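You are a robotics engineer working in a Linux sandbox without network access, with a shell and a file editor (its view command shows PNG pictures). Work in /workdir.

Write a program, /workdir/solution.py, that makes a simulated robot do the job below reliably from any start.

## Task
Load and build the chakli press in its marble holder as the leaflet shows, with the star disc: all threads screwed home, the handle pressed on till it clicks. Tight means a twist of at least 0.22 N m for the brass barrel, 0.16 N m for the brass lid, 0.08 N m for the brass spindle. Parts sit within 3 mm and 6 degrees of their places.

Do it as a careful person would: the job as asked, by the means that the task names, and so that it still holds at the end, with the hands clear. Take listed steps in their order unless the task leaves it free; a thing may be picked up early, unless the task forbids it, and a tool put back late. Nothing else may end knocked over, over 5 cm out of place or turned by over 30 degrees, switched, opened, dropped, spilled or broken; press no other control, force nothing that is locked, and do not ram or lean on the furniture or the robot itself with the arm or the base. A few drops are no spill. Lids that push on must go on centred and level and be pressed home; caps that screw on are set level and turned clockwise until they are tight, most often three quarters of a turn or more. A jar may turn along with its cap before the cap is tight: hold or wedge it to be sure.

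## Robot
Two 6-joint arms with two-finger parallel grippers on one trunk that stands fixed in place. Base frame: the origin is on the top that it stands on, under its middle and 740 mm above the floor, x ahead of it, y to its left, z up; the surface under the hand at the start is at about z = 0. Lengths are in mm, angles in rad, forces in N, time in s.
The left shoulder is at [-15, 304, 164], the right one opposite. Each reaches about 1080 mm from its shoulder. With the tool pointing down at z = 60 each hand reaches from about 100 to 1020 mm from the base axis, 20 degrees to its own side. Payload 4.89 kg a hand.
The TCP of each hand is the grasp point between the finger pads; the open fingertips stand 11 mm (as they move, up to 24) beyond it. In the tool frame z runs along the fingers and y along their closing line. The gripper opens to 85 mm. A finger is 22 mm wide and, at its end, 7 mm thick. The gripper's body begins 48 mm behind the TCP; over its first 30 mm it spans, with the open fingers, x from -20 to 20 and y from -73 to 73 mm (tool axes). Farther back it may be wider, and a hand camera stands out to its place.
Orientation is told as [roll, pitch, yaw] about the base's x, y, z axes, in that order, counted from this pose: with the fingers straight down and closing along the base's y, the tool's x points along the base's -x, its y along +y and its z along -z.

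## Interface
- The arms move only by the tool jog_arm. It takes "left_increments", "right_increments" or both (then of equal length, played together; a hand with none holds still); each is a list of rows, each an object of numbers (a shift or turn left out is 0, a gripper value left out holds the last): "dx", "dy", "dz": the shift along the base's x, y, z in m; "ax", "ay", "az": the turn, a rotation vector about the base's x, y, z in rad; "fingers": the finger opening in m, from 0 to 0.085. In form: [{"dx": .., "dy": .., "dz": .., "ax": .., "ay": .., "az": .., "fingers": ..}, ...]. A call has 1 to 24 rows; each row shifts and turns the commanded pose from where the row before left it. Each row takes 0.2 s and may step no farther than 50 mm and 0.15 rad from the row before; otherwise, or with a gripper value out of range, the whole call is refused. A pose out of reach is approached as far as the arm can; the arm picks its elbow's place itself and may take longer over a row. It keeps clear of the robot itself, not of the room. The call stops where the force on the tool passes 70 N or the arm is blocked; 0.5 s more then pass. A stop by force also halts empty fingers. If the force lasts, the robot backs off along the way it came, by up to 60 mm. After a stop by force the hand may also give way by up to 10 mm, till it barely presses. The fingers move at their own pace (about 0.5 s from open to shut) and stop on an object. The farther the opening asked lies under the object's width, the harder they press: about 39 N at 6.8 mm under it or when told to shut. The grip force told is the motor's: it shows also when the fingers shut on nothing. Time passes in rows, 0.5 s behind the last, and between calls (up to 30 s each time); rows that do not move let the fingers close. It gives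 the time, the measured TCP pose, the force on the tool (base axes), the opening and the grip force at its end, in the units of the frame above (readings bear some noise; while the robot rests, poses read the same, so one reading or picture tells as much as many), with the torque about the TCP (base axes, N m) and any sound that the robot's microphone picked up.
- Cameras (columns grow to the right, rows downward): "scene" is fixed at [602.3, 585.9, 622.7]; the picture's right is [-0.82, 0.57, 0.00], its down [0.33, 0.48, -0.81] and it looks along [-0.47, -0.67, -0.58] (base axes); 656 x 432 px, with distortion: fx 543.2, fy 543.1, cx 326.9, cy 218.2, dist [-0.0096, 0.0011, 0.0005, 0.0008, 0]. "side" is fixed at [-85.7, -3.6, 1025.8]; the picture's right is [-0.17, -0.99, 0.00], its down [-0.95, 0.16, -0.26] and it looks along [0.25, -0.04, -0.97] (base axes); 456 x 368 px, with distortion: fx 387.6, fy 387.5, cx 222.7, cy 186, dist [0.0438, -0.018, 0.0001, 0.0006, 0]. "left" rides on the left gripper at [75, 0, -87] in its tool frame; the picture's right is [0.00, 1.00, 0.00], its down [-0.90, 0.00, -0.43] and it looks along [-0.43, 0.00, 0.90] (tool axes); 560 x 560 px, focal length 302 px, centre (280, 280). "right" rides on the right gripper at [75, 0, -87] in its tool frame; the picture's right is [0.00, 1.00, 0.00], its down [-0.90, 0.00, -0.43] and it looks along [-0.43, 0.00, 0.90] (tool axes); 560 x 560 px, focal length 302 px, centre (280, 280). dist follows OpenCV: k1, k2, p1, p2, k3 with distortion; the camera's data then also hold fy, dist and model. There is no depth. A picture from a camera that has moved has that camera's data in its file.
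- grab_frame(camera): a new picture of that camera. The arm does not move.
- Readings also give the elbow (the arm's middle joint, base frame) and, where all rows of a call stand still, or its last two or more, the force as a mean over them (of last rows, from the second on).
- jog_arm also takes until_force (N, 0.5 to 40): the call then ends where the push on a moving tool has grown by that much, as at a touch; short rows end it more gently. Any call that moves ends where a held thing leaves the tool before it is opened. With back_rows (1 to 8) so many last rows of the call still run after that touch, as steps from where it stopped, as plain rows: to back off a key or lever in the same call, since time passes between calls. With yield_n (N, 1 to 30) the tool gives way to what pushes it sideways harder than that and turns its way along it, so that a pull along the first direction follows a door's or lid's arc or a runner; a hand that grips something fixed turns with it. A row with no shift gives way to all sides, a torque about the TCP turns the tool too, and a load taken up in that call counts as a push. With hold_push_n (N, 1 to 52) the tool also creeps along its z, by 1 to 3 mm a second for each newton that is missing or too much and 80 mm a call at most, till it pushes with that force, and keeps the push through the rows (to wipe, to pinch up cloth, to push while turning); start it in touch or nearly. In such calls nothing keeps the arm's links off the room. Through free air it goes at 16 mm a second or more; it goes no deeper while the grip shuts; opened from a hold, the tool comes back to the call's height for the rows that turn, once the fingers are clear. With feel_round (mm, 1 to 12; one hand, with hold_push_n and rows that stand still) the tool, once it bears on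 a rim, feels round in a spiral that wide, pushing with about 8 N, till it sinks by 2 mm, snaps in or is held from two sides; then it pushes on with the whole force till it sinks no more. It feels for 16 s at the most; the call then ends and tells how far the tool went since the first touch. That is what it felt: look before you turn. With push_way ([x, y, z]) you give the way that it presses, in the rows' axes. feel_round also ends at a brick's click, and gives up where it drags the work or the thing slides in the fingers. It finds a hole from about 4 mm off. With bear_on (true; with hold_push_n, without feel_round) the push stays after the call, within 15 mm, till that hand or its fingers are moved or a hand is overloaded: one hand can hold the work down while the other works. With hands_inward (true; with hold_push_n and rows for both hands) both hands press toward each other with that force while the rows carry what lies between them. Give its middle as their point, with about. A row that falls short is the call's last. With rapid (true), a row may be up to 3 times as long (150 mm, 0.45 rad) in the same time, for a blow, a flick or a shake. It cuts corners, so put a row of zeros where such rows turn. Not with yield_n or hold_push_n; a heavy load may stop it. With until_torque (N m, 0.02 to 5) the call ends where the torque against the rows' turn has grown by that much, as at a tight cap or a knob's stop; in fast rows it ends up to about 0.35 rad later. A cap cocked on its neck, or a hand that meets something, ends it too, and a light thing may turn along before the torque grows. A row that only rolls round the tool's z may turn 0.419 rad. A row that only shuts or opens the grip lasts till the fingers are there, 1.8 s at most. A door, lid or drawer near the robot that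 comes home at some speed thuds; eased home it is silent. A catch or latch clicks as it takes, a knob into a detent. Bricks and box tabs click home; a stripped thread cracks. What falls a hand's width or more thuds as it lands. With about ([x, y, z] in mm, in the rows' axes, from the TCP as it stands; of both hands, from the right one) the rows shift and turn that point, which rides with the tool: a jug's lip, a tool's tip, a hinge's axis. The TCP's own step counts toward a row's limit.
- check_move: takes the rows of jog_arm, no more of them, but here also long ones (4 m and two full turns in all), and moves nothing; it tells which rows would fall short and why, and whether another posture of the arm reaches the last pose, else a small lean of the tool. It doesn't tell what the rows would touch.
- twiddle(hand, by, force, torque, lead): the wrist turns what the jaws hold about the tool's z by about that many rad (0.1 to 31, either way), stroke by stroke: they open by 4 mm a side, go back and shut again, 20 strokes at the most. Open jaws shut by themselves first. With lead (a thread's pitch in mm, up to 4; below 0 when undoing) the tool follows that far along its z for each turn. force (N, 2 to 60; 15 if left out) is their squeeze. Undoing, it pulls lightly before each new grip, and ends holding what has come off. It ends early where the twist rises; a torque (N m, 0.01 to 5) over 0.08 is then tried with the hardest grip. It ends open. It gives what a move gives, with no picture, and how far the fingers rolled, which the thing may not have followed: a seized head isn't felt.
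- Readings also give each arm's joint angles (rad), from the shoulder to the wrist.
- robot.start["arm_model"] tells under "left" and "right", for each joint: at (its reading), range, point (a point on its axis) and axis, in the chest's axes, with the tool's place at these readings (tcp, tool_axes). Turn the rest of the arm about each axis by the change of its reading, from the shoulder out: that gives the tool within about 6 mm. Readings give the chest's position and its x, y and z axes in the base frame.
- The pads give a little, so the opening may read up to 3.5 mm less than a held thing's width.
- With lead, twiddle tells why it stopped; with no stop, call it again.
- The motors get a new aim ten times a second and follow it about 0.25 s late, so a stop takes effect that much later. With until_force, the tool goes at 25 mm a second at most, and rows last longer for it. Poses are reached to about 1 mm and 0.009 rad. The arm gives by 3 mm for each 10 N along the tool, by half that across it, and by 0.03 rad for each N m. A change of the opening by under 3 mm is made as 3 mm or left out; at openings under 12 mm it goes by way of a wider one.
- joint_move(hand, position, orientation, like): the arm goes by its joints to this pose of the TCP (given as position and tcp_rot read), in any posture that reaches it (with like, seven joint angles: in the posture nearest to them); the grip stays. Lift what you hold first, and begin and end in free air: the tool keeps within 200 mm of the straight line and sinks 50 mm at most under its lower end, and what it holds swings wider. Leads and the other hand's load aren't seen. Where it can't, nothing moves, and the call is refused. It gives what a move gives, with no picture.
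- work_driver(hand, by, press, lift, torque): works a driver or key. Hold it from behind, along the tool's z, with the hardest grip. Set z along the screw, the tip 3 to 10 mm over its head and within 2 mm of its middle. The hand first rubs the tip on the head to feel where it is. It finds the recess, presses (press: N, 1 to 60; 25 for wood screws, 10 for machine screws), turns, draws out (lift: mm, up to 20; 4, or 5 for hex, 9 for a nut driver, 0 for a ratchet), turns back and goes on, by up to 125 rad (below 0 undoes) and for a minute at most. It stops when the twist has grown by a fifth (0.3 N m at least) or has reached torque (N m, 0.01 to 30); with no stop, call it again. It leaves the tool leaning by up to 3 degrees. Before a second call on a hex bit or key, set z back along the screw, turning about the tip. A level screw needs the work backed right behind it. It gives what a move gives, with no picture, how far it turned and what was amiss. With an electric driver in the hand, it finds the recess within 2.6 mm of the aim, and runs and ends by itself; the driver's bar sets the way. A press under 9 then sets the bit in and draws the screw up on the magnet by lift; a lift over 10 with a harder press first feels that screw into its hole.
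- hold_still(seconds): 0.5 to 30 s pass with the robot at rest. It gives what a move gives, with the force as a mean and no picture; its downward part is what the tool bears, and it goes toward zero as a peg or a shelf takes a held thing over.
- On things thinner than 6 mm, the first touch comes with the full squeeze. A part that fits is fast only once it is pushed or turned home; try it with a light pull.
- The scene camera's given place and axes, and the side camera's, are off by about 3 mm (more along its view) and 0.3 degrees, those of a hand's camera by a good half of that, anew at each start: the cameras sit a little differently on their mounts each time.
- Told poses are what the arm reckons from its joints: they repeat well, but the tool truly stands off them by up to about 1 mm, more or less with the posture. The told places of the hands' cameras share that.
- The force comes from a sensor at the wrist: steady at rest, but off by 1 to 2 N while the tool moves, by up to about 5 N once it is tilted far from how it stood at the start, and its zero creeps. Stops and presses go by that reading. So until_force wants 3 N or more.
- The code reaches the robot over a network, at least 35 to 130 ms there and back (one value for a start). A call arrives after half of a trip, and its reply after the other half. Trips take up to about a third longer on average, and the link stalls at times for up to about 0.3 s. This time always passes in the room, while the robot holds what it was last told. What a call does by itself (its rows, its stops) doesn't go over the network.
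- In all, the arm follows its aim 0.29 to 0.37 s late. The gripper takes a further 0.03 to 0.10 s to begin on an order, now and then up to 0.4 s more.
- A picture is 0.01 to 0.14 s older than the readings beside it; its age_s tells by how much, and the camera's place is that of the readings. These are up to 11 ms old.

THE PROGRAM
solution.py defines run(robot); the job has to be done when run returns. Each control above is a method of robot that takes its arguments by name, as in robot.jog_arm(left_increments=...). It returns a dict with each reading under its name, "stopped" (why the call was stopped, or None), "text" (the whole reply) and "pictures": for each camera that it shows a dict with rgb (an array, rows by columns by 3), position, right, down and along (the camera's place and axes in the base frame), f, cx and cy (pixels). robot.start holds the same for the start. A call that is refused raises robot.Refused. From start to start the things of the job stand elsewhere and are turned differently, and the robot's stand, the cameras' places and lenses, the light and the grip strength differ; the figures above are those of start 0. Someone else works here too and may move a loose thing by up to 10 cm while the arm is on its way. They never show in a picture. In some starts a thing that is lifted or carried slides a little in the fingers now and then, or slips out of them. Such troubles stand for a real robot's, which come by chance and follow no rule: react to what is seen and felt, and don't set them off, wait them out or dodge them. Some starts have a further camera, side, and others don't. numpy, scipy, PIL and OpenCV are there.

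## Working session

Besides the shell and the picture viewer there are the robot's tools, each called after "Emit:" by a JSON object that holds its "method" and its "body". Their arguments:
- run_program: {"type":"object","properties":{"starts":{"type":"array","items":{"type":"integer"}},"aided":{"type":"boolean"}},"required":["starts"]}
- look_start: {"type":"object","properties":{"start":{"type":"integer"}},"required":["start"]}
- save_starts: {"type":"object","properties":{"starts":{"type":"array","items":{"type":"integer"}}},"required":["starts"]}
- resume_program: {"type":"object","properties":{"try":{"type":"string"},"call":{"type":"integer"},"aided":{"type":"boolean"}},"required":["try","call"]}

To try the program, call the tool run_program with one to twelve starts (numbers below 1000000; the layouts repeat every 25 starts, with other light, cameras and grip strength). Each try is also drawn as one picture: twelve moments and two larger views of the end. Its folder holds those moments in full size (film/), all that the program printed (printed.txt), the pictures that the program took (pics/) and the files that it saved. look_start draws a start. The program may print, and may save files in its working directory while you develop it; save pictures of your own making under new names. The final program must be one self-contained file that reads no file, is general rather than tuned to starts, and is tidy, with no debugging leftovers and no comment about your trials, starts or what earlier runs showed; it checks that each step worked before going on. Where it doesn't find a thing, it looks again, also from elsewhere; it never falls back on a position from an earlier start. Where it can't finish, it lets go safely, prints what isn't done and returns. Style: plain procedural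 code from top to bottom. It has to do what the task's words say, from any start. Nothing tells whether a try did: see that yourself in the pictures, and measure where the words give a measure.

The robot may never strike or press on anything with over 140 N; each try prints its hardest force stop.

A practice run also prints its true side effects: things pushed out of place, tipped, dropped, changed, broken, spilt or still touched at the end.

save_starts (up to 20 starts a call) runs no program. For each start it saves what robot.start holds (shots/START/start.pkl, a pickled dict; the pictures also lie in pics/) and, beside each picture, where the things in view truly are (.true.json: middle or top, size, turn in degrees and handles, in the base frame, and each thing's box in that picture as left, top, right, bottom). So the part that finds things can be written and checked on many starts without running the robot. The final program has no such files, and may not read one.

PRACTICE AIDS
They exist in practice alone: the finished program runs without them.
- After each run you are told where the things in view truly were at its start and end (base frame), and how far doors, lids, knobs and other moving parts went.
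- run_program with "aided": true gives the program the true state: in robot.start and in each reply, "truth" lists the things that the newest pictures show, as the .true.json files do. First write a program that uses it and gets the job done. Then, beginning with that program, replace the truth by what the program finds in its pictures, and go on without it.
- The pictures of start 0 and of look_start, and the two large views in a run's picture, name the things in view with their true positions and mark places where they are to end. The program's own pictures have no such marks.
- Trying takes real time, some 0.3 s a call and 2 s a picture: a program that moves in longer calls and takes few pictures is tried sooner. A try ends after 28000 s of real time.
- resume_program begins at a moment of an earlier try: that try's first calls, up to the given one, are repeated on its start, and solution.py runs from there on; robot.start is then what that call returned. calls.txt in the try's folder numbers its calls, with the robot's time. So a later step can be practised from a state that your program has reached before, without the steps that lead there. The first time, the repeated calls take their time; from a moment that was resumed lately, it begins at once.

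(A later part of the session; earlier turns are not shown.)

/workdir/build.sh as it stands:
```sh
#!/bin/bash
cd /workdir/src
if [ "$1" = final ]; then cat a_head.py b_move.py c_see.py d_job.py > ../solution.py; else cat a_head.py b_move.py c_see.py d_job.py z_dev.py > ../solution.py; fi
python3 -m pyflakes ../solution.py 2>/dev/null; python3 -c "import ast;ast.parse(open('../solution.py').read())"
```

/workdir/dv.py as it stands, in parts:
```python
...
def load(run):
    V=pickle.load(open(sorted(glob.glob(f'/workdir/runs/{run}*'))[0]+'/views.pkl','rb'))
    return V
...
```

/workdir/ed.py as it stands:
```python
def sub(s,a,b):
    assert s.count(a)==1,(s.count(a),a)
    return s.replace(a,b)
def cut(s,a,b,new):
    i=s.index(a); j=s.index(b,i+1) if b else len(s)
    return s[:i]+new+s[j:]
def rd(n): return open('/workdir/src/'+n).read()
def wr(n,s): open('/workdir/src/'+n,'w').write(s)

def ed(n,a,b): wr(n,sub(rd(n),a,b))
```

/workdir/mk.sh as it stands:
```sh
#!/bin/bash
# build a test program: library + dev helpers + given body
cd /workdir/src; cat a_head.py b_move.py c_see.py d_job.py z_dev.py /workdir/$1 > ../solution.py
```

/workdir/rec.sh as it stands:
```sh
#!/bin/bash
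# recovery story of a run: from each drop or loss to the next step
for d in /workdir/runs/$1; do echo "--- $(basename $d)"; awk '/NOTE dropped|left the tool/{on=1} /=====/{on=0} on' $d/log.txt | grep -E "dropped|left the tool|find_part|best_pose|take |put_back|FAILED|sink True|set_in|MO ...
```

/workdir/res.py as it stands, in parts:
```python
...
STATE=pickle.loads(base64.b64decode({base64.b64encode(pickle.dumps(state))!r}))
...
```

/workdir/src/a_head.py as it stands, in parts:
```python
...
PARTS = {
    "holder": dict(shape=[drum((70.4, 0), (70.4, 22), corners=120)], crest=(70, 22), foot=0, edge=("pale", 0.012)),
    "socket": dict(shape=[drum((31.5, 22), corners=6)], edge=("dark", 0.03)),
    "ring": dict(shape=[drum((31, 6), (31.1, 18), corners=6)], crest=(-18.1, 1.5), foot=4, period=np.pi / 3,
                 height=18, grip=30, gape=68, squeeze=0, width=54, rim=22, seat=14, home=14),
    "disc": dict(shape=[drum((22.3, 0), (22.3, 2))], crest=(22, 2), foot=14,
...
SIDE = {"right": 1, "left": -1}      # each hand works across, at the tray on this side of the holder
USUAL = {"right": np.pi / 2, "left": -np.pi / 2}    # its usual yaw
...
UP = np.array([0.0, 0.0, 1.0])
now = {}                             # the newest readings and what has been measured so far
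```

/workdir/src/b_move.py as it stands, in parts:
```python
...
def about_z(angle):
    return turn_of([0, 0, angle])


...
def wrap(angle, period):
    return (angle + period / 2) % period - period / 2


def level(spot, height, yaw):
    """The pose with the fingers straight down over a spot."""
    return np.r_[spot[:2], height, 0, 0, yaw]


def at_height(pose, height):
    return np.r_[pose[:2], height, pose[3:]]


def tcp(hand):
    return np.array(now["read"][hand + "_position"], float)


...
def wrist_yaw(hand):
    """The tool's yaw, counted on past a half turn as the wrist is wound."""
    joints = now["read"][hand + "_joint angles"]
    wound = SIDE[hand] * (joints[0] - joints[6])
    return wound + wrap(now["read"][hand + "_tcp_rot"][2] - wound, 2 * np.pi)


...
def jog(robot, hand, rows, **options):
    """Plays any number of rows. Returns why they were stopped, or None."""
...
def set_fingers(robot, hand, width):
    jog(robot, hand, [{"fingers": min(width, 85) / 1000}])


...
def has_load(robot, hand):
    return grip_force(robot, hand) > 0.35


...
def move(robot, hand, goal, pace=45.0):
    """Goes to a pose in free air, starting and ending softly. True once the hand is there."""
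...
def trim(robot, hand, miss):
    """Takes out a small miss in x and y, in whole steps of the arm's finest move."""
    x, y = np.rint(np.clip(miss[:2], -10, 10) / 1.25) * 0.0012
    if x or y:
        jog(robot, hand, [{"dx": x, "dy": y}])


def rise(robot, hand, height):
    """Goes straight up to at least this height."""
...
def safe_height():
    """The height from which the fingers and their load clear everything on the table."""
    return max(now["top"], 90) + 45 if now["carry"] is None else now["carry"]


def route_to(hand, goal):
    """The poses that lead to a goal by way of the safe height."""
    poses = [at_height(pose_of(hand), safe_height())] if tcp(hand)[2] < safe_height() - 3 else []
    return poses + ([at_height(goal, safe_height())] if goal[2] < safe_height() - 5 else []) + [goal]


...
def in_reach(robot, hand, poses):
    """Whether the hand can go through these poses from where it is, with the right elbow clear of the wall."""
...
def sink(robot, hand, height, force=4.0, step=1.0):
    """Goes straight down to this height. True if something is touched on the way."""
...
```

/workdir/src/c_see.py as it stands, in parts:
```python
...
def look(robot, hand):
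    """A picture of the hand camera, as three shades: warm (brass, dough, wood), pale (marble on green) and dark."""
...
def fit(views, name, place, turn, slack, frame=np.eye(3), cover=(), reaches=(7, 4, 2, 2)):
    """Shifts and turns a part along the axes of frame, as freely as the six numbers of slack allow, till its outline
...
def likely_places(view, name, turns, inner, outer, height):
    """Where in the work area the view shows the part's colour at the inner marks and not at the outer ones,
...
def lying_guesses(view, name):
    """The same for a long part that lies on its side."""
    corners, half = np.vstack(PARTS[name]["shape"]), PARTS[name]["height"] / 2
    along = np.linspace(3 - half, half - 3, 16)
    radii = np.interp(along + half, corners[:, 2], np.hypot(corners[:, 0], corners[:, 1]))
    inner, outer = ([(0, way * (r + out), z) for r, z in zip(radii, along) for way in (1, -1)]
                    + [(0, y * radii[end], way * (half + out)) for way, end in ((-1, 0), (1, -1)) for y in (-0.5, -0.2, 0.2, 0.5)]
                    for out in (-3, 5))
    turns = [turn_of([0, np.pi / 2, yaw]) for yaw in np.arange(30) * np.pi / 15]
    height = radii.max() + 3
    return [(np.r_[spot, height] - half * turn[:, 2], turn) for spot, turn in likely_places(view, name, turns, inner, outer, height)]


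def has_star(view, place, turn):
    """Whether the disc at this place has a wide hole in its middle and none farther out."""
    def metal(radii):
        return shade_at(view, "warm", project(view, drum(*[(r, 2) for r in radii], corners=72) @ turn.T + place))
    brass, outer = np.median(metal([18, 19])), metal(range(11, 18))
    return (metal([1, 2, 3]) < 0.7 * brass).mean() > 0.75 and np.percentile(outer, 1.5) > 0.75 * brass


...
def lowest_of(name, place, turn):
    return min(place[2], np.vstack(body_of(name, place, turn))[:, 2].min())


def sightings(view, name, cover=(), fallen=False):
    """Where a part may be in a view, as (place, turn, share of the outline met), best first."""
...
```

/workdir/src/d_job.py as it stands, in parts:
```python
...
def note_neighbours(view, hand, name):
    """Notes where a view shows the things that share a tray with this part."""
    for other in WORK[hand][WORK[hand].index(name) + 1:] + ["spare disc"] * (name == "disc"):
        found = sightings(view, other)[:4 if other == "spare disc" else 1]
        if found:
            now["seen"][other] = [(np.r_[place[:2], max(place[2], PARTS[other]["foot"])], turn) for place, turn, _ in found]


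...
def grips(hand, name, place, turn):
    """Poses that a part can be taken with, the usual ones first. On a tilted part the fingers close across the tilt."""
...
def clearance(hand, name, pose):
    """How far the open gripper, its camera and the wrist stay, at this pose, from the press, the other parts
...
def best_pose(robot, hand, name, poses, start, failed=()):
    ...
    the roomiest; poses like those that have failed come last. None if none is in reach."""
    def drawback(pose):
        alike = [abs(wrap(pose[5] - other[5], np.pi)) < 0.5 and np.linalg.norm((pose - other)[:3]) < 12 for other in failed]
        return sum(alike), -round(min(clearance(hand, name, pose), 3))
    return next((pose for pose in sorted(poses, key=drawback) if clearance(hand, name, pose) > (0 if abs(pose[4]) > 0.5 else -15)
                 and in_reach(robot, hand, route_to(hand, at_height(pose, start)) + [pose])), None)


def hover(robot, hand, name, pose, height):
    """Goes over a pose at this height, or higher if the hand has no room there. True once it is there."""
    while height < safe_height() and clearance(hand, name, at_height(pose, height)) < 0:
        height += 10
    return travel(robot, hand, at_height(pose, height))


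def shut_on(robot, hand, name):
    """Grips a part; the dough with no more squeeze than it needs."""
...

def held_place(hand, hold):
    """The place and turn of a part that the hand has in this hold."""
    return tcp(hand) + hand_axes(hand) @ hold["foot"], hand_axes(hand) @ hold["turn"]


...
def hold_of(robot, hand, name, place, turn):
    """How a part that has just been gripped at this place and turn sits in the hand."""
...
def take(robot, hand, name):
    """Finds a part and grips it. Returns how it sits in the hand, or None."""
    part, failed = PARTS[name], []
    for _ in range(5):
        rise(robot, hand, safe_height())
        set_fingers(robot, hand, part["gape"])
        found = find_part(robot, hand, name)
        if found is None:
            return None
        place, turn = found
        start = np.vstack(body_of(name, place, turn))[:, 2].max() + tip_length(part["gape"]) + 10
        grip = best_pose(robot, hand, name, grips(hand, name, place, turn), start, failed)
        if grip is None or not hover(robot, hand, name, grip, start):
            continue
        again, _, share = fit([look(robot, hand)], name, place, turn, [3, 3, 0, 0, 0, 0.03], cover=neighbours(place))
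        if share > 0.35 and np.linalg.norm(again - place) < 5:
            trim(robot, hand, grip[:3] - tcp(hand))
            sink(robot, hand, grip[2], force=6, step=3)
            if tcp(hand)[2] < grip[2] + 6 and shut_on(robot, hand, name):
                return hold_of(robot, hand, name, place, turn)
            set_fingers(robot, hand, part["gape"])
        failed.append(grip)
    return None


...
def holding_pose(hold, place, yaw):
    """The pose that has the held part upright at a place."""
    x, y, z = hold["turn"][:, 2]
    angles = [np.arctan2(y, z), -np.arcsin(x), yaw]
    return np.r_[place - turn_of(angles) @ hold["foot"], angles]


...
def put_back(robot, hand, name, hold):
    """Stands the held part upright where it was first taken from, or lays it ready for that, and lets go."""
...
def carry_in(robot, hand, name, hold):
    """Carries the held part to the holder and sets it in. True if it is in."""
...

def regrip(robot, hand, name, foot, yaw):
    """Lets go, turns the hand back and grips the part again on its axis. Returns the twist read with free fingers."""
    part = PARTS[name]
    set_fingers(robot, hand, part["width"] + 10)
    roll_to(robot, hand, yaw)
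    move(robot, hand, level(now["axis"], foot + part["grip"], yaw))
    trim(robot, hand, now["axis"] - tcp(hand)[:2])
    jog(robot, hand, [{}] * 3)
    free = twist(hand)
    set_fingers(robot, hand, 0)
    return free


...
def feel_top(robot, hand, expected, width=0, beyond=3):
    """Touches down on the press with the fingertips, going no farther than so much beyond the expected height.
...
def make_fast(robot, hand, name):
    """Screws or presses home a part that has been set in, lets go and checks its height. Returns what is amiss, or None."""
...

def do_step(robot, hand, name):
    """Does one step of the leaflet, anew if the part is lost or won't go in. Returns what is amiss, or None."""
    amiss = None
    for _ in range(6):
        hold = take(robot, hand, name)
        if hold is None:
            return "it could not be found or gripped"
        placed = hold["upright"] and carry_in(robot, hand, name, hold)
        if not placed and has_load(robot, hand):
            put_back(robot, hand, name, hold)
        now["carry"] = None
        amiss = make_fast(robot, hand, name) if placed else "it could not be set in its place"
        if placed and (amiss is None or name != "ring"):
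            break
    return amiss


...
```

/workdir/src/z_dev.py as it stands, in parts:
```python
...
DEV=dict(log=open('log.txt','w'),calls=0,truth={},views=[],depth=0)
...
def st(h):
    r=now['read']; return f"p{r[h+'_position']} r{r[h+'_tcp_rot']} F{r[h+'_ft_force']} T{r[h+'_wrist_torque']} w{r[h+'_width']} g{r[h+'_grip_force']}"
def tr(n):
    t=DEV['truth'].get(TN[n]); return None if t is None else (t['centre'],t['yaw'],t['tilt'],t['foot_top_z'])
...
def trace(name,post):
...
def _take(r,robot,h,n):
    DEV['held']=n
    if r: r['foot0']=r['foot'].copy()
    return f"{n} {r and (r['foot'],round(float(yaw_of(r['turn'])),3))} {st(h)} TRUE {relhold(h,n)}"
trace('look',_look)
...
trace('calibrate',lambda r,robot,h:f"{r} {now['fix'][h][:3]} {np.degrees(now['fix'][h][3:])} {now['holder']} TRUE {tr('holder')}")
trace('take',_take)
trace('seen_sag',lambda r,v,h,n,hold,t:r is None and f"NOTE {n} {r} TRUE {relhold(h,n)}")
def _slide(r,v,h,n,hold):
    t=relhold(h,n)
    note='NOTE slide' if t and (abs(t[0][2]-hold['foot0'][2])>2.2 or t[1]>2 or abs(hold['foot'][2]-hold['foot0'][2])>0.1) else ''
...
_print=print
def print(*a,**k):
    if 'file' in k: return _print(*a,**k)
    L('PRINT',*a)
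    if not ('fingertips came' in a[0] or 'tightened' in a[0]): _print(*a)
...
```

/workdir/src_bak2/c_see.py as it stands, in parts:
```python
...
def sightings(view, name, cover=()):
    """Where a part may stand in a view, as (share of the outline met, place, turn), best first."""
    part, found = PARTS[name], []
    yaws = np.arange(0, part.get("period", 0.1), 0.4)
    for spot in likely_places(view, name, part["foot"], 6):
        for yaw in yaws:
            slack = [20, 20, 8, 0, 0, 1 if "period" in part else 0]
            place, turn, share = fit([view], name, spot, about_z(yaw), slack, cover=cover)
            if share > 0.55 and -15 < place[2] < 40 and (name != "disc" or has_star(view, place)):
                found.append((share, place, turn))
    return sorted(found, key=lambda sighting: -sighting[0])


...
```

View /workdir/v/m.png

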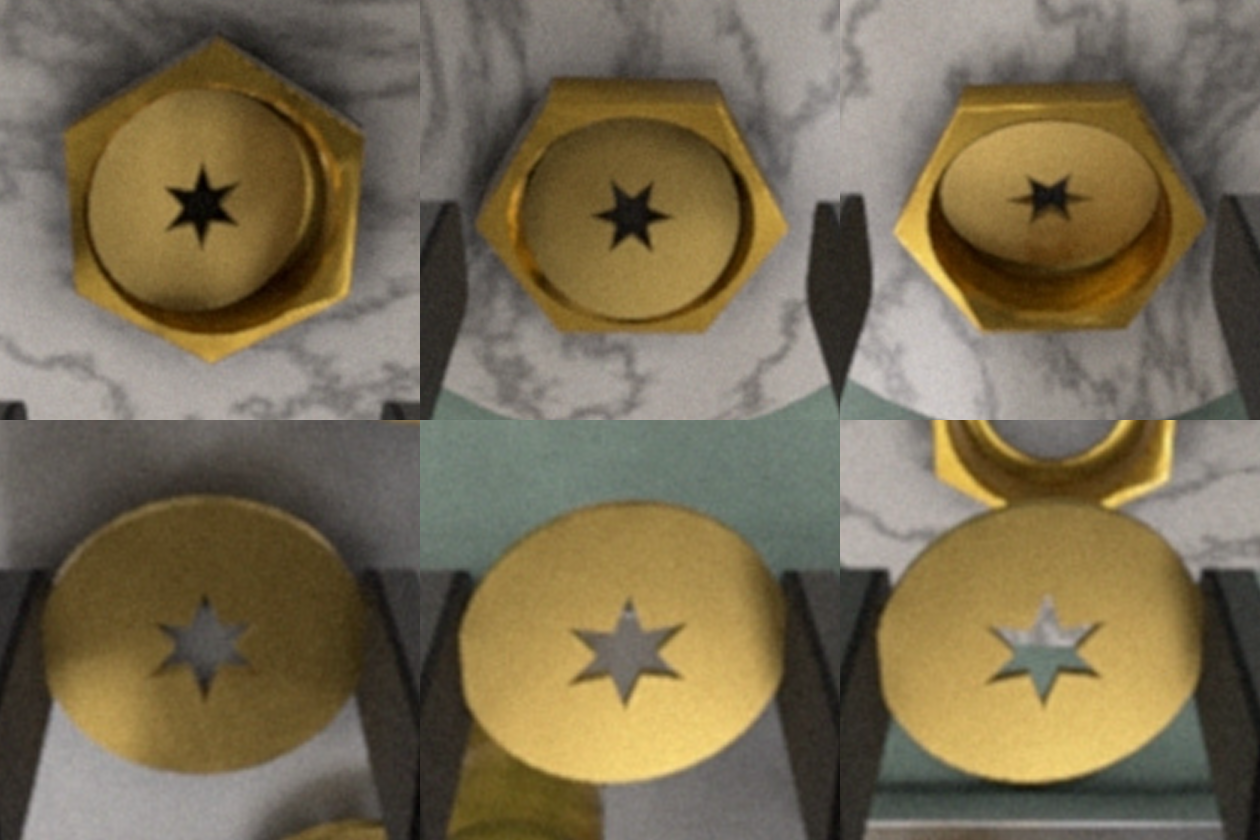

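```bash
cd /workdir && cat > tbase.py <<'EOF'

def _run(robot):
    now.update({"read": robot.start, "to do": [], "fix": {hand: np.zeros(6) for hand in SIDE},"holder": np.array([150.6, -4.4, 0.0]), "top": 32, "carry": None, "seen": {}, "from": {}, "axis": np.array([151.0,-4.4])})
    h='right'
    def show(m):
        s=st(h); rise(robot,h,80); set_fingers(robot,h,50); look(robot,h); _print(m,s,'\n   ',tr('disc'),tr('ring'),tr('holder')[0]); return tr('disc')[0][2]<19
    for m in MODES:
        feel_top(robot,h,19,0,3.5)
        if m=='press': jog(robot,h,[{}]*10,hold_push_n=15)
        if m=='twist': jog(robot,h,[{}]*3+[{'az':-0.14}]*12+[{'az':0.14}]*12,hold_push_n=6)
        if m=='feel': jog(robot,h,[{}]*8,hold_push_n=7,feel_round=4)
        if m.startswith('circle'):
            a=np.arange(17)*np.pi/8; P=np.vstack([[0,0],np.c_[np.cos(a),np.sin(a)]*5,[0,0]])/1000
            jog(robot,h,[{}]*2+[{'dx':float(x),'dy':float(y)} for x,y in np.diff(P,axis=0)],hold_push_n=float(m[6:]))
        if m=='shake':
            rise(robot,h,80); set_fingers(robot,h,68); move(robot,h,level(now['axis'],80,np.radians(29.9+60))); sink(robot,h,44,step=3); set_fingers(robot,h,0)
            jog(robot,h,[{'az':0.05},{'az':-0.1},{'az':0.1},{'az':-0.1},{'az':0.05}]+[{'dz':0.004},{'dz':-0.004}]*3); set_fingers(robot,h,68)
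        if show(m): break
EOF
(echo "MODES=['twist','circle3','feel','press','shake']"; cat tbase.py) > tb.py; ./mk.sh tb.py
```

```text
(no output)
```

Emit:
{"method": "resume_program", "body": {"try": "045_start104", "call": 111, "aided": true}}

```text
start 104: the program ran to its end; ended at 218 s after 44 calls; force stops 0; side effects: none; picture: runs/047_start104/film.png
truly, at the start (base frame, mm): marble holder middle [150.0, -6.0, 11.0], turned -91.0 degrees; brass ring middle [180.0, 269.0, 13.0], turned -90.0 degrees; star disc middle [71.0, 227.0, 15.0], turned -90.0 degrees; chilled dough log middle [210.0, -179.0, 32.0], turned -94.0 degrees; brass piston middle [133.0, -174.0, 16.0], turned -94.0 degrees; brass barrel middle [180.0, 182.0, 47.0], turned -90.0 degrees; brass lid middle [124.0, -263.0, 16.0], turned -94.0 degrees; brass spindle middle [204.0, -272.0, 45.0], turned -94.0 degrees; wooden handle middle [52.0, -216.0, 13.0], turned -94.0 degrees; press leaflet middle [411.0, 31.0, 133.0], turned -86.0 degrees
truly, at the end (base frame, mm): marble holder middle [150.0, -6.0, 11.0], turned -91.0 degrees; brass ring middle [151.0, -6.0, 23.0], turned -91.0 degrees; star disc middle [153.0, -6.0, 24.0], turned -91.0 degrees; chilled dough log middle [210.0, -179.0, 32.0], turned -94.0 degrees; brass piston middle [133.0, -174.0, 16.0], turned -94.0 degrees; brass barrel middle [180.0, 182.0, 47.0], turned -90.0 degrees; brass lid middle [124.0, -263.0, 16.0], turned -94.0 degrees; brass spindle middle [204.0, -272.0, 45.0], turned -94.0 degrees; wooden handle middle [52.0, -216.0, 13.0], turned -94.0 degrees; ribbon disc middle [46.0, 172.0, 15.0], turned -90.0 degrees; spindle tray middle [132.0, -222.0, 13.0], turned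 -94.0 degrees; disc tray middle [118.0, 227.0, 7.0], turned -90.0 degrees; press leaflet middle [411.0, 31.0, 133.0], turned -86.0 degrees; sev disc middle [46.0, 282.0, 15.0], turned -90.0 degrees
twist p[151.1, -4.3, 49.1] r[-0.004, 0.004, 1.571] F[0.2, -1.1, 6.3] T[-0.13, -0.08, -0.04] w0.0 g28.8 
    ([153.0, -6.0, 23.0], -91.0, 16, [16.0, 30.0]) ([150.0, -6.0, 23.0], -91.0, 0, [14.0, 32.0]) [150.0, -6.0, 11.0]
circle3 p[150.7, -3.8, 49.1] r[-0.002, 0.0, 1.571] F[0.6, -0.6, 0.7] T[0.06, 0.04, 0.0] w0.0 g26.1 
    ([153.0, -5.0, 23.0], -91.0, 16, [16.0, 31.0]) ([151.0, -5.0, 23.0], -91.0, 0, [14.0, 32.0]) [150.0, -6.0, 11.0]
feel p[141.9, -10.5, 46.3] r[0.002, -0.003, 1.572] F[1.2, -2.3, 6.6] T[0.03, -0.03, -0.02] w0.0 g32.5 
    ([153.0, -6.0, 23.0], -91.0, 16, [16.0, 31.0]) ([151.0, -6.0, 23.0], -91.0, 0, [14.0, 32.0]) [150.0, -6.0, 11.0]
press p[151.4, -3.5, 48.5] r[-0.003, 0.002, 1.566] F[-1.3, -3.4, 14.4] T[-0.06, 0.09, -0.05] w0.0 g29.3 
    ([153.0, -6.0, 23.0], -91.0, 15, [16.0, 30.0]) ([151.0, -6.0, 23.0], -91.0, 0, [14.0, 32.0]) [150.0, -6.0, 11.0]
shake p[151.2, -4.5, 44.2] r[-0.004, 0.003, 1.566] F[-0.2, 0.4, 0.0] T[-0.01, -0.06, 0.0] w68.5 g0.0 
    ([153.0, -6.0, 24.0], -91.0, 17, [16.0, 31.0]) ([151.0, -6.0, 23.0], -91.0, 0, [14.0, 32.0]) [150.0, -6.0, 11.0]
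```

```bash
cd /workdir && python3 - <<'EOF'
import glob,re,numpy as np
num=lambda s:np.array([float(x) for x in re.findall(r'-?\d+\.?\d*',s)])
R=[]
for d in sorted(glob.glob('runs/03[3-9]_start*')+glob.glob('runs/04*_start*')):
    try: L=open(d+'/log.txt').read()
    except: continue
    m=re.search(r'===== disc(.*?)(=====|END)',L,re.S)
    if not m: continue
    s=m.group(1)
    a=re.findall(r'set_in \w+ foot (\[.*?\]) axis (\[.*?\])',s); f=re.findall(r'follow_slide True.*?foot0 (\[.*?\]) foot (\[.*?\]) TRUE \(array\((\[.*?\])\), (\d+)\)',s)
    h=re.findall(r'aim (\[.*?\]) holder (\[.*?\])',s)
    if a and f: R.append(np.r_[num(a[-1][0])[:2]-num(a[-1][1]),num(h[-1][0])-num(h[-1][1])[:2],num(f[-1][0])[0],num(f[-1][0])[2],int(f[-1][3])])
R=np.array(R); np.set_printoptions(precision=2,suppress=True)
print(len(R),'mean',R.mean(0),'\nstd',R.std(0),'\nmax',abs(R).max(0)); print(np.sort(np.hypot(R[:,0],R[:,1]))[-12:]); print(np.bincount(R[:,6].astype(int)))
EOF
```

```text
55 mean [  0.01   0.11   0.03  -0.2   -0.03 -18.42   1.27] 
std [0.41 0.37 0.37 0.28 0.36 0.41 1.31] 
max [ 1.23  0.99  0.64  0.75  1.16 19.4   7.  ]
[0.74 0.74 0.75 0.75 0.8  0.81 0.91 0.98 1.01 1.11 1.21 1.24]
[12 26 15  0  0  0  0  2]
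```

```bash
cd /workdir && cat res.py; cat > e8.py <<'EOF'
from ed import *
s=rd('d_job.py')
s=sub(s,'''def do_step(''','''def free_disc(robot, hand):
    """Frees a disc that has wedged aslant in the ring. The ring is let down over the disc's stand, which lifts the
    disc level from below, and is then set in the holder again. True once it sits there."""
    place, turn = np.r_[now["axis"], PARTS["ring"]["home"]], about_z(now["socket"])
    grip = grips(hand, "ring", place, turn)[0]
    rise(robot, hand, safe_height())
    set_fingers(robot, hand, PARTS["ring"]["gape"])
    if not hover(robot, hand, "ring", grip, grip[2] + 20) or not close_in(robot, hand, "ring", grip):
        return False
    hold = hold_of(robot, hand, "ring", place, turn)
    now["top"], now["carry"] = 22, 135
    over_stand = holding_pose(hold, np.r_[now["from"]["disc"][:2], 4], USUAL[hand])
    if hover(robot, hand, "ring", over_stand, over_stand[2] + 20):
        sink(robot, hand, over_stand[2])
    return deliver(robot, hand, "ring", hold) and make_fast(robot, hand, "ring") is None


def do_step(''')
s=sub(s,'''        placed = hold["upright"] and carry_in(robot, hand, name, hold)
        if not placed and has_load(robot, hand):
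            put_back(robot, hand, name, hold)
        now["carry"] = None
        amiss = make_fast(robot, hand, name) if placed else "it could not be set in its place"
        if placed and (amiss is None or name != "ring"):
            break
    return amiss
''','''        if deliver(robot, hand, name, hold):
            amiss = make_fast(robot, hand, name)
            if amiss and name == "disc" and free_disc(robot, hand):
                amiss = make_fast(robot, hand, name)
            if amiss is None or name != "ring":
                break
    return amiss
''')
s=sub(s,'''    amiss = None
    for _ in range(6):
''','''    amiss = "it could not be set in its place"
    for _ in range(6):
''')
s=sub(s,'''def regrip(''','''def deliver(robot, hand, name, hold):
    """Sets the held part in if it is upright and will go in, or else puts it back. True if it is in."""
    placed = hold["upright"] and carry_in(robot, hand, name, hold)
    if not placed and has_load(robot, hand):
        put_back(robot, hand, name, hold)
    now["carry"] = None
    return placed


def regrip(''')
s=sub(s,'''def held_place(''','''def close_in(robot, hand, name, grip):
    """Comes down from over a part to a pose and grips. True if the fingers have the part; if not, they open again."""
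    trim(robot, hand, grip[:3] - tcp(hand))
    sink(robot, hand, grip[2], force=6, step=3)
    if tcp(hand)[2] < grip[2] + 6 and shut_on(robot, hand, name):
        return True
    set_fingers(robot, hand, PARTS[name]["gape"])
    return False


def held_place(''')
s=sub(s,'''        if share > 0.35 and np.linalg.norm(again - place) < 5:
            trim(robot, hand, grip[:3] - tcp(hand))
            sink(robot, hand, grip[2], force=6, step=3)
            if tcp(hand)[2] < grip[2] + 6 and shut_on(robot, hand, name):
                return hold_of(robot, hand, name, place, turn)
            set_fingers(robot, hand, part["gape"])
''','''        if share > 0.35 and np.linalg.norm(again - place) < 5 and close_in(robot, hand, name, grip):
            return hold_of(robot, hand, name, place, turn)
''')
wr('d_job.py',s)
ed('z_dev.py',"""    if r: r['foot0']=r['foot'].copy()
""","")
ed('z_dev.py',"""trace('take',_take)
""","""trace('take',_take)
trace('hold_of',lambda r,robot,h,n,*a:r.update(foot0=r['foot'].copy()) or DEV.update(held=n))
trace('free_disc',lambda r,robot,h:f"NOTE {r} {tr('disc')}")
""")
EOF
python3 e8.py; cat > tb.py <<'EOF'

def _run(robot):
    V=pickle.load(open('/workdir/runs/045_start104/views.pkl','rb')) if False else None
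    now.update(STATE); now['read']=robot.start; now['axis']=np.array([151.02,-4.43]); now['carry']=None
    h='right'; DEV['part']='disc'
    _print(free_disc(robot,h), make_fast(robot,h,'disc')); rise(robot,h,100); set_fingers(robot,h,60); look(robot,h); _print(tr('disc'),tr('ring'))
EOF
python3 - <<'EOF'
import pickle
V=pickle.load(open('/workdir/runs/045_start104/views.pkl','rb'))
open('/workdir/tb.py','a').write('\nSTATE=pickle.loads(%r)\n'%pickle.dumps(V[-1]['now']))
EOF
./mk.sh tb.py
```

```text
"""res.py RUN_START CALL [extra.py]: builds a solution that goes on from that call with the state of that try"""
import sys,pickle,subprocess,base64
V=pickle.load(open(f'/workdir/runs/{sys.argv[1]}/views.pkl','rb')); call=int(sys.argv[2])
v=[v for v in V if v['call']<=call][-1]; nxt=[v for v in V if v['call']>call][0]
state=dict(v['now']); state['carry']=None
for k in ('to do','top'): state[k]=nxt['now'][k]
state['from']={k:(p[0] if isinstance(p,tuple) else p) for k,p in state['from'].items()}
body=f'''
import base64
STATE=pickle.loads(base64.b64decode({base64.b64encode(pickle.dumps(state))!r}))
STOP_AFTER=None
def _run(robot):
    now.update(STATE); now['read']=robot.start; to_do=now['to do']
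    hand="right" if to_do[0] in WORK["right"] else "left"
    while to_do:
        h="right" if to_do[0] in WORK["right"] else "left"
        if h!=hand: hand=h; hand_over(robot,h); calibrate(robot,h)
        amiss=do_step(robot,h,to_do[0]); print(to_do[0],amiss)
        if amiss or to_do.pop(0)==STOP_AFTER: break
    rise(robot,hand,max(now["top"],90)+105)
'''+(open(sys.argv[3]).read() if len(sys.argv)>3 else '')
open('/workdir/tb.py','w').write(body); subprocess.run(['/workdir/mk.sh','tb.py'])
```

Emit:
{"method": "resume_program", "body": {"try": "045_start104", "call": 111, "aided": true}}

```text
start 104: the program ran to its end; ended at 192 s after 37 calls; force stops 0; side effects: none; picture: runs/048_start104/film.png
truly, at the start (base frame, mm): marble holder middle [150.0, -6.0, 11.0], turned -91.0 degrees; brass ring middle [180.0, 269.0, 13.0], turned -90.0 degrees; star disc middle [71.0, 227.0, 15.0], turned -90.0 degrees; chilled dough log middle [210.0, -179.0, 32.0], turned -94.0 degrees; brass piston middle [133.0, -174.0, 16.0], turned -94.0 degrees; brass barrel middle [180.0, 182.0, 47.0], turned -90.0 degrees; brass lid middle [124.0, -263.0, 16.0], turned -94.0 degrees; brass spindle middle [204.0, -272.0, 45.0], turned -94.0 degrees; wooden handle middle [52.0, -216.0, 13.0], turned -94.0 degrees; press leaflet middle [411.0, 31.0, 133.0], turned -86.0 degrees
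truly, at the end (base frame, mm): marble holder middle [150.0, -6.0, 11.0], turned -91.0 degrees; brass ring middle [150.0, -6.0, 23.0], turned -91.0 degrees; star disc middle [152.0, -6.0, 18.0], turned -91.0 degrees; chilled dough log middle [210.0, -179.0, 32.0], turned -94.0 degrees; brass piston middle [133.0, -174.0, 16.0], turned -94.0 degrees; brass barrel middle [180.0, 182.0, 47.0], turned -90.0 degrees; brass lid middle [124.0, -263.0, 16.0], turned -94.0 degrees; brass spindle middle [204.0, -272.0, 45.0], turned -94.0 degrees; wooden handle middle [52.0, -216.0, 13.0], turned -94.0 degrees; ribbon disc middle [46.0, 172.0, 15.0], turned -90.0 degrees; spindle tray middle [132.0, -222.0, 13.0], turned -94.0 degrees; disc tray middle [118.0, 227.0, 7.0], turned -90.0 degrees; press leaflet middle [411.0, 31.0, 133.0], turned -86.0 degrees; sev disc middle [46.0, 282.0, 15.0], turned -90.0 degrees
True None
([152.0, -6.0, 18.0], -91.0, 0, [17.0, 19.0]) ([150.0, -6.0, 23.0], -91.0, 0, [14.0, 32.0])
```

```bash
cd /workdir && sed -E 's/ r\[[^]]*\]//; s/the commanded.*//; s/array//g; s/ +/ /g' runs/048_start104/log.txt | cut -c1-190; ./rec.sh 045_start105 30 170 | sed -n '/spindle/,$p'
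```

```text
[6] sink False to 44.0 p[150.2, -4.6, 44.0] F[-0.2, 0.1, 0.8] T[0.02, -0.04, -0.02] w68.5 g0.1
[9] !!MOVED star disc [153.0, -5.0, 24.0] -91.0 -> [153.0, -6.0, 115.0] -91.0 17 [107.0, 122.0]
[10] !!MOVED star disc [153.0, -6.0, 115.0] -91.0 -> [74.0, 228.0, 115.0] -91.0 17 [107.0, 123.0]
[11] !!MOVED star disc [74.0, 228.0, 115.0] -91.0 -> [75.0, 227.0, 34.0] -90.0 18 [26.0, 41.0]
[12] !!MOVED star disc [75.0, 227.0, 34.0] -90.0 -> [74.0, 227.0, 15.0] -90.0 0 [14.0, 16.0]
[12] sink False to 34.1 p[71.3, 227.7, 34.3] F[-0.5, -0.2, 0.0] T[0.0, -0.06, 0.01] w54.0 g39.2
[13] !!MOVED star disc [74.0, 227.0, 15.0] -90.0 -> [74.0, 227.0, 113.0] -90.0 0 [112.0, 115.0]
[15] !!MOVED star disc [74.0, 227.0, 113.0] -90.0 -> [153.0, 71.0, 114.0] -90.0 0 [113.0, 115.0]
[16] sightings holder [(0.97, [150.5, -4.1, 0.5], 0)] TRUE ([150.0, -6.0, 11.0], -91.0, 0, [0.0, 22.0])
[16] follow_slide True ring foot0 [ 0.25 -0. -30.1 ] foot [ 0.25 -0. -30.1 ] TRUE (([ -0.45, -0.86, -29.8 ]), 0) p[150.1, 71.5, 139.8] F[0.0, 0.3, -1.7] T[-0.04, 0.02, -0.01] w54.0 g39.5
[16] aim [150.48 -4.12] holder [150.48 -4.12 0. ] socket 30.0
[17] !!MOVED star disc [153.0, 71.0, 114.0] -90.0 -> [153.0, -4.0, 114.0] -90.0 0 [112.0, 115.0]
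[18] follow_slide True ring foot0 [ 0.25 -0. -30.1 ] foot [ 0.25 -0. -30.1 ] TRUE (([ -0.84, -0.46, -29.4 ]), 0) p[150.5, -4.2, 139.4] F[0.2, 0.1, -1.8] T[0.01, 0.04, -0.01] w54.0 g40.1
[19] !!MOVED star disc [153.0, -4.0, 114.0] -90.0 -> [153.0, -5.0, 30.0] -90.0 0 [29.0, 31.0]
[21] !!MOVED star disc [153.0, -5.0, 31.0] -90.0 -> [153.0, -5.0, 25.0] -90.0 0 [24.0, 27.0]
[21] jog 14 {'dz': -0.001} p[150.9, -4.7, 51.4] F[0.0, -0.1, -2.0] T[0.03, 0.0, -0.01] w54.0 g39.8 the force on the tool changed by as much as was asked; 
[21] sink True to 43.1 p[150.9, -4.7, 51.4] F[0.0, -0.1, -2.0] T[0.03, 0.0, -0.01] w54.0 g39.8
[22] jog 8 {} p[150.4, -4.5, 50.8] F[0.3, 1.2, 4.4] T[0.0, -0.09, 0.03] w54.0 g39.8 None 
[23] !!MOVED star disc [153.0, -5.0, 25.0] -90.0 -> [152.0, -5.0, 18.0] -91.0 1 [17.0, 20.0]
[23] jog 8 {} p[149.9, -5.0, 44.4] F[-1.1, -0.1, 0.0] T[-0.04, -0.07, -0.01] w54.0 g40.1 it sank and bears again, or is held from two sides; 
[24] jog 8 {} p[149.7, -5.0, 44.2] F[-0.3, 1.4, 5.4] T[-0.08, -0.15, 0.02] w54.0 g39.0 None 
[24] set_in True foot [149.55 -4.75 14.1 ] axis [150.48 -4.12] [150.48 -4.12]
[29] jog 17 {'dz': -0.001} p[150.1, -3.9, 53.9] F[0.3, 0.3, 0.3] T[0.0, 0.07, 0.01] w44.5 g0.5 the force on the tool changed by as much as was asked; 
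[29] sink True to 50.3 p[150.1, -3.9, 53.9] F[0.3, 0.3, 0.3] T[0.0, 0.07, 0.01] w44.5 g0.5
[29] PRINT ring: fingertips came down to 32.1 mm, its top belongs at 32 mm
[29] free_disc NOTE True ([152.0, -6.0, 18.0], -91.0, 0, [17.0, 19.0])
[34] jog 21 {'dz': -0.001} p[150.0, -4.2, 42.9] F[-0.2, -0.1, -0.2] T[0.04, -0.04, 0.01] w0.0 g30.7 the force on the tool changed by as much as was asked; 
[34] sink True to 39.5 p[150.0, -4.2, 42.9] F[-0.2, -0.1, -0.2] T[0.04, -0.04, 0.01] w0.0 g30.7
[34] PRINT disc: fingertips came down to 18.9 mm, its top belongs at 19 mm
[37] END t 192.2
[395] NOTE dropped spindle ([212, -260, 25], -99, 109, [-3, 53])
[410] find_part spindle [213.8, -259.8, 26.8] axis [-0.92 0.23 -0.33] tilt 109 TRUE ([212, -260, 25], -99, 109, [-3, 53])
[418] take spindle (([-59.89, 0. , -42.8 ]), 0.162) p[180.2, -251.1, 34.4] w25.2 g33.0 TRUE (([-19.69, -0.39, -69.96]), 109)
[424] best_pose [ 203.67 -255.71 48.75 0. 0.7 -1.57] 
[433] sink True to 47.1 p[203.4, -243.5, 49.8] w25.2 g32.8
[438] put_back NOTE spindle ([203, -222, 15], -2, 83, [-6, 36])
[450] find_part spindle [204.7, -222.6, 15.3] axis [-0. -0.99 0.15] tilt 82 TRUE ([203, -222, 15], -2, 83, [-6, 36])
[452] best_pose [ 204.72 -258.41 35.04 0. 0.7 -1.57] 
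[457] sink True to 35.0 p[204.5, -258.5, 41.1] w38.4 g0.0
[471] find_part spindle [204.8, -222.7, 15.3] axis [-0. -0.99 0.15] tilt 81 TRUE ([203, -222, 15], -2, 83, [-6, 36])
[472] best_pose [ 204.78 -246.4 33.64 0. 0. 1.57] 
[479] take spindle (([ 64.24, 0. , -25.25]), 2.375) p[205.2, -246.4, 34.3] w25.2 g32.8 TRUE (([ 24.4 , 0.34, -60.3 ]), 83)
[493] sink True to 29.9 p[180.1, -218.5, 34.3] w25.2 g32.5
[498] put_back NOTE spindle ([205, -220, 14], -95, 83, [-6, 35])
[510] find_part spindle [205.9, -219.8, 16.5] axis [-0.98 0.07 0.18] tilt 80 TRUE ([205, -220, 14], -95, 83, [-6, 35])
[519] take spindle (([-25.35, -0. , -78.72]), 0.234) p[167.4, -217.6, 33.8] w25.2 g32.7 TRUE (([ -5.56, -0.41, -83.2 ]), 83)
[532] sink True to 83.1 p[246.6, -256, 86] w25.2 g33.2
[537] put_back NOTE spindle ([246, -265, 45], -14, 0, [4, 86])
[549] find_part spindle [247.3, -265.6, 45] TRUE ([246, -265, 45], -14, 0, [4, 86])
```

```bash
cd /workdir && awk '{ if (length($0)>120) print FILENAME":"FNR": "length($0)": "$0 }' src/[a-d]*.py
```

```text
src/c_see.py:6: 122:     return dict(eye=np.array(picture["position"]) + axes @ fix[:3], axes=axes @ Rotation.from_rotvec(fix[3:]).as_matrix(),
src/c_see.py:78: 121:     """For each outline point: the point, its direction, how many pixels out the picture's edge lies, and if one does."""
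src/c_see.py:118: 125:             step = np.linalg.solve(slope.T * weight @ slope + np.diag(stiffness), slope.T * weight @ out - moved * stiffness)
src/c_see.py:154: 129:     return [(np.r_[spot, part["foot"]], about_z(yaw)) for spot, _ in spots for yaw in np.arange(0, part.get("period", 0.1), 0.4)]
src/c_see.py:163: 130:                     + [(0, y * radii[end], way * (half + out)) for way, end in ((-1, 0), (1, -1)) for y in (-0.5, -0.2, 0.2, 0.5)]
src/c_see.py:167: 133:     return [(np.r_[spot, height] - half * turn[:, 2], turn) for spot, turn in likely_places(view, name, turns, inner, outer, height)]
src/c_see.py:185: 124:     around, along = np.meshgrid(np.arctan2(eye[1], eye[0]) + np.linspace(-1, 1, 40), np.arange(20, 66, 0.25), indexing="ij")
src/c_see.py:205: 126:         found += [fit([view], name, *guess, [20, 20, 8, 0.05, 0.05, 0.3], cover=cover) for guess in lying_guesses(view, name)]
src/d_job.py:72: 124:             now["seen"][other] = [(np.r_[place[:2], max(place[2], PARTS[other]["foot"])], turn) for place, turn, _ in found]
src/d_job.py:100: 121:     fits = [(place, turn, share) for place, turn, share in fits if share > 0.6 and -5 < lowest_of(name, place, turn) < 36
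src/d_job.py:161: 126:     return [level(pads, pads[2] + 17 - dips[k], yaws[k]) for k in np.argsort(dips, kind="stable") if dips[k] <= min(dips) + 3]
src/d_job.py:183: 124:         alike = [abs(wrap(pose[5] - other[5], np.pi)) < 0.5 and np.linalg.norm((pose - other)[:3]) < 12 for other in failed]
src/d_job.py:185: 129:     return next((pose for pose in sorted(poses, key=drawback) if clearance(hand, name, pose) > (0 if abs(pose[4]) > 0.5 else -15)
src/d_job.py:228: 123:     fits = [fit([view], name, place - sag * UP, turn, [0, 0.7, 3, 0, 0, 0.02], about_z(wrist_yaw(hand)), reaches=(4, 3, 2))
src/d_job.py:490: 124:     """Screws or presses home a part that has been set in, lets go and checks its height. Returns what is amiss, or None."""
src/d_job.py:501: 121:     if name != "dough":     # the dough is not to be pressed: the piston, felt for from just above, shows that it is down
```

```bash
cd /workdir && cat > e9.py <<'EOF'
from ed import *
s=rd('c_see.py')
s=sub(s,'''    return dict(eye=np.array(picture["position"]) + axes @ fix[:3], axes=axes @ Rotation.from_rotvec(fix[3:]).as_matrix(),
                focal=picture["f"], middle=np.array([picture["cx"], picture["cy"]]) - 0.5)''',
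'''    return dict(eye=picture["position"] + axes @ fix[:3], axes=axes @ Rotation.from_rotvec(fix[3:]).as_matrix(),
                focal=picture["f"], middle=np.array([picture["cx"], picture["cy"]]) - 0.5)''')
s=sub(s,'''    """For each outline point: the point, its direction, how many pixels out the picture's edge lies, and if one does."""''',
'''    """A part's outline points, their directions, how many pixels out the picture's edge lies, and if there is one."""''')
s=sub(s,'''            step = np.linalg.solve(slope.T * weight @ slope + np.diag(stiffness), slope.T * weight @ out - moved * stiffness)
''','''            weighed = slope.T * weight
            step = np.linalg.solve(weighed @ slope + np.diag(stiffness), weighed @ out - moved * stiffness)
''')
s=sub(s,'''    return [(np.r_[spot, part["foot"]], about_z(yaw)) for spot, _ in spots for yaw in np.arange(0, part.get("period", 0.1), 0.4)]
''','''    yaws = np.arange(0, part.get("period", 0.1), 0.4)
    return [(np.r_[spot, part["foot"]], about_z(yaw)) for spot, _ in spots for yaw in yaws]
''')
s=sub(s,'''    inner, outer = ([(0, way * (r + out), z) for r, z in zip(radii, along) for way in (1, -1)]
                    + [(0, y * radii[end], way * (half + out)) for way, end in ((-1, 0), (1, -1)) for y in (-0.5, -0.2, 0.2, 0.5)]
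                    for out in (-3, 5))
''','''    ends = [(y * radii[end], way) for way, end in ((-1, 0), (1, -1)) for y in (-0.5, -0.2, 0.2, 0.5)]
    inner, outer = ([(0, way * (r + out), z) for r, z in zip(radii, along) for way in (1, -1)]
                    + [(0, y, way * (half + out)) for y, way in ends] for out in (-3, 5))
''')
s=sub(s,'''    return [(np.r_[spot, height] - half * turn[:, 2], turn) for spot, turn in likely_places(view, name, turns, inner, outer, height)]
''','''    spots = likely_places(view, name, turns, inner, outer, height)
    return [(np.r_[spot, height] - half * turn[:, 2], turn) for spot, turn in spots]
''')
s=sub(s,'''    around, along = np.meshgrid(np.arctan2(eye[1], eye[0]) + np.linspace(-1, 1, 40), np.arange(20, 66, 0.25), indexing="ij")
''','''    facing = np.arctan2(eye[1], eye[0])
    around, along = np.meshgrid(facing + np.linspace(-1, 1, 40), np.arange(20, 66, 0.25), indexing="ij")
''')
s=sub(s,'''        found += [fit([view], name, *guess, [20, 20, 8, 0.05, 0.05, 0.3], cover=cover) for guess in lying_guesses(view, name)]
''','''        slack = [20, 20, 8, 0.05, 0.05, 0.3]
        found += [fit([view], name, *guess, slack, cover=cover) for guess in lying_guesses(view, name)]
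''')
wr('c_see.py',s)
s=rd('d_job.py')
s=sub(s,'''        found = sightings(view, other)[:4 if other == "spare disc" else 1]
        if found:
            now["seen"][other] = [(np.r_[place[:2], max(place[2], PARTS[other]["foot"])], turn) for place, turn, _ in found]
''','''        found = sightings(view, other)[:4 if other == "spare disc" else 1]
        if found:
            now["seen"][other] = [(np.r_[place[:2], max(place[2], 4)], turn) for place, turn, _ in found]
''')
s=sub(s,'''    fits = [(place, turn, share) for place, turn, share in fits if share > 0.6 and -5 < lowest_of(name, place, turn) < 36
            and (name != "disc" or has_star(views[0], place, turn))]
''','''    fits = [(place, turn, share) for place, turn, share in fits if share > 0.6
            and -5 < lowest_of(name, place, turn) < 36 and (name != "disc" or has_star(views[0], place, turn))]
''')
s=sub(s,'''    return [level(pads, pads[2] + 17 - dips[k], yaws[k]) for k in np.argsort(dips, kind="stable") if dips[k] <= min(dips) + 3]
''','''    order = [k for k in np.argsort(dips, kind="stable") if dips[k] <= min(dips) + 3]
    return [level(pads, pads[2] + 17 - dips[k], yaws[k]) for k in order]
''')
s=cut(s,'''    def drawback(pose):''','''def hover(''','''    def drawback(pose):
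        alike = sum(abs(wrap(pose[5] - other[5], np.pi)) < 0.5 and np.linalg.norm((pose - other)[:3]) < 12
                    for other in failed)
        return alike, -round(min(clearance(hand, name, pose), 3))
    for pose in sorted(poses, key=drawback):
        has_room = clearance(hand, name, pose) > (0 if abs(pose[4]) > 0.5 else -15)
        if has_room and in_reach(robot, hand, route_to(hand, at_height(pose, start)) + [pose]):
            return pose
    return None


''')
s=sub(s,'''    fits = [fit([view], name, place - sag * UP, turn, [0, 0.7, 3, 0, 0, 0.02], about_z(wrist_yaw(hand)), reaches=(4, 3, 2))
            for sag in tries]
''','''    slack, frame = [0, 0.7, 3, 0, 0, 0.02], about_z(wrist_yaw(hand))
    fits = [fit([view], name, place - sag * UP, turn, slack, frame, reaches=(4, 3, 2)) for sag in tries]
''')
s=sub(s,'''    """Screws or presses home a part that has been set in, lets go and checks its height. Returns what is amiss, or None."""''',
'''    """Screws or presses home a part that is in, lets go and checks its height. Returns what is amiss, or None."""''')
s=sub(s,'''    if name != "dough":     # the dough is not to be pressed: the piston, felt for from just above, shows that it is down
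''','''    # The dough is not to be pressed: the piston, felt for from just above, shows that it is down.
    if name != "dough":
''')
wr('d_job.py',s)
EOF
python3 e9.py; ./build.sh; awk '{ if (length($0)>120) print FILENAME":"FNR": "length($0)": "$0 }' src/[a-d]*.py; cp -r src src_bak5
```

```text
(no output)
```

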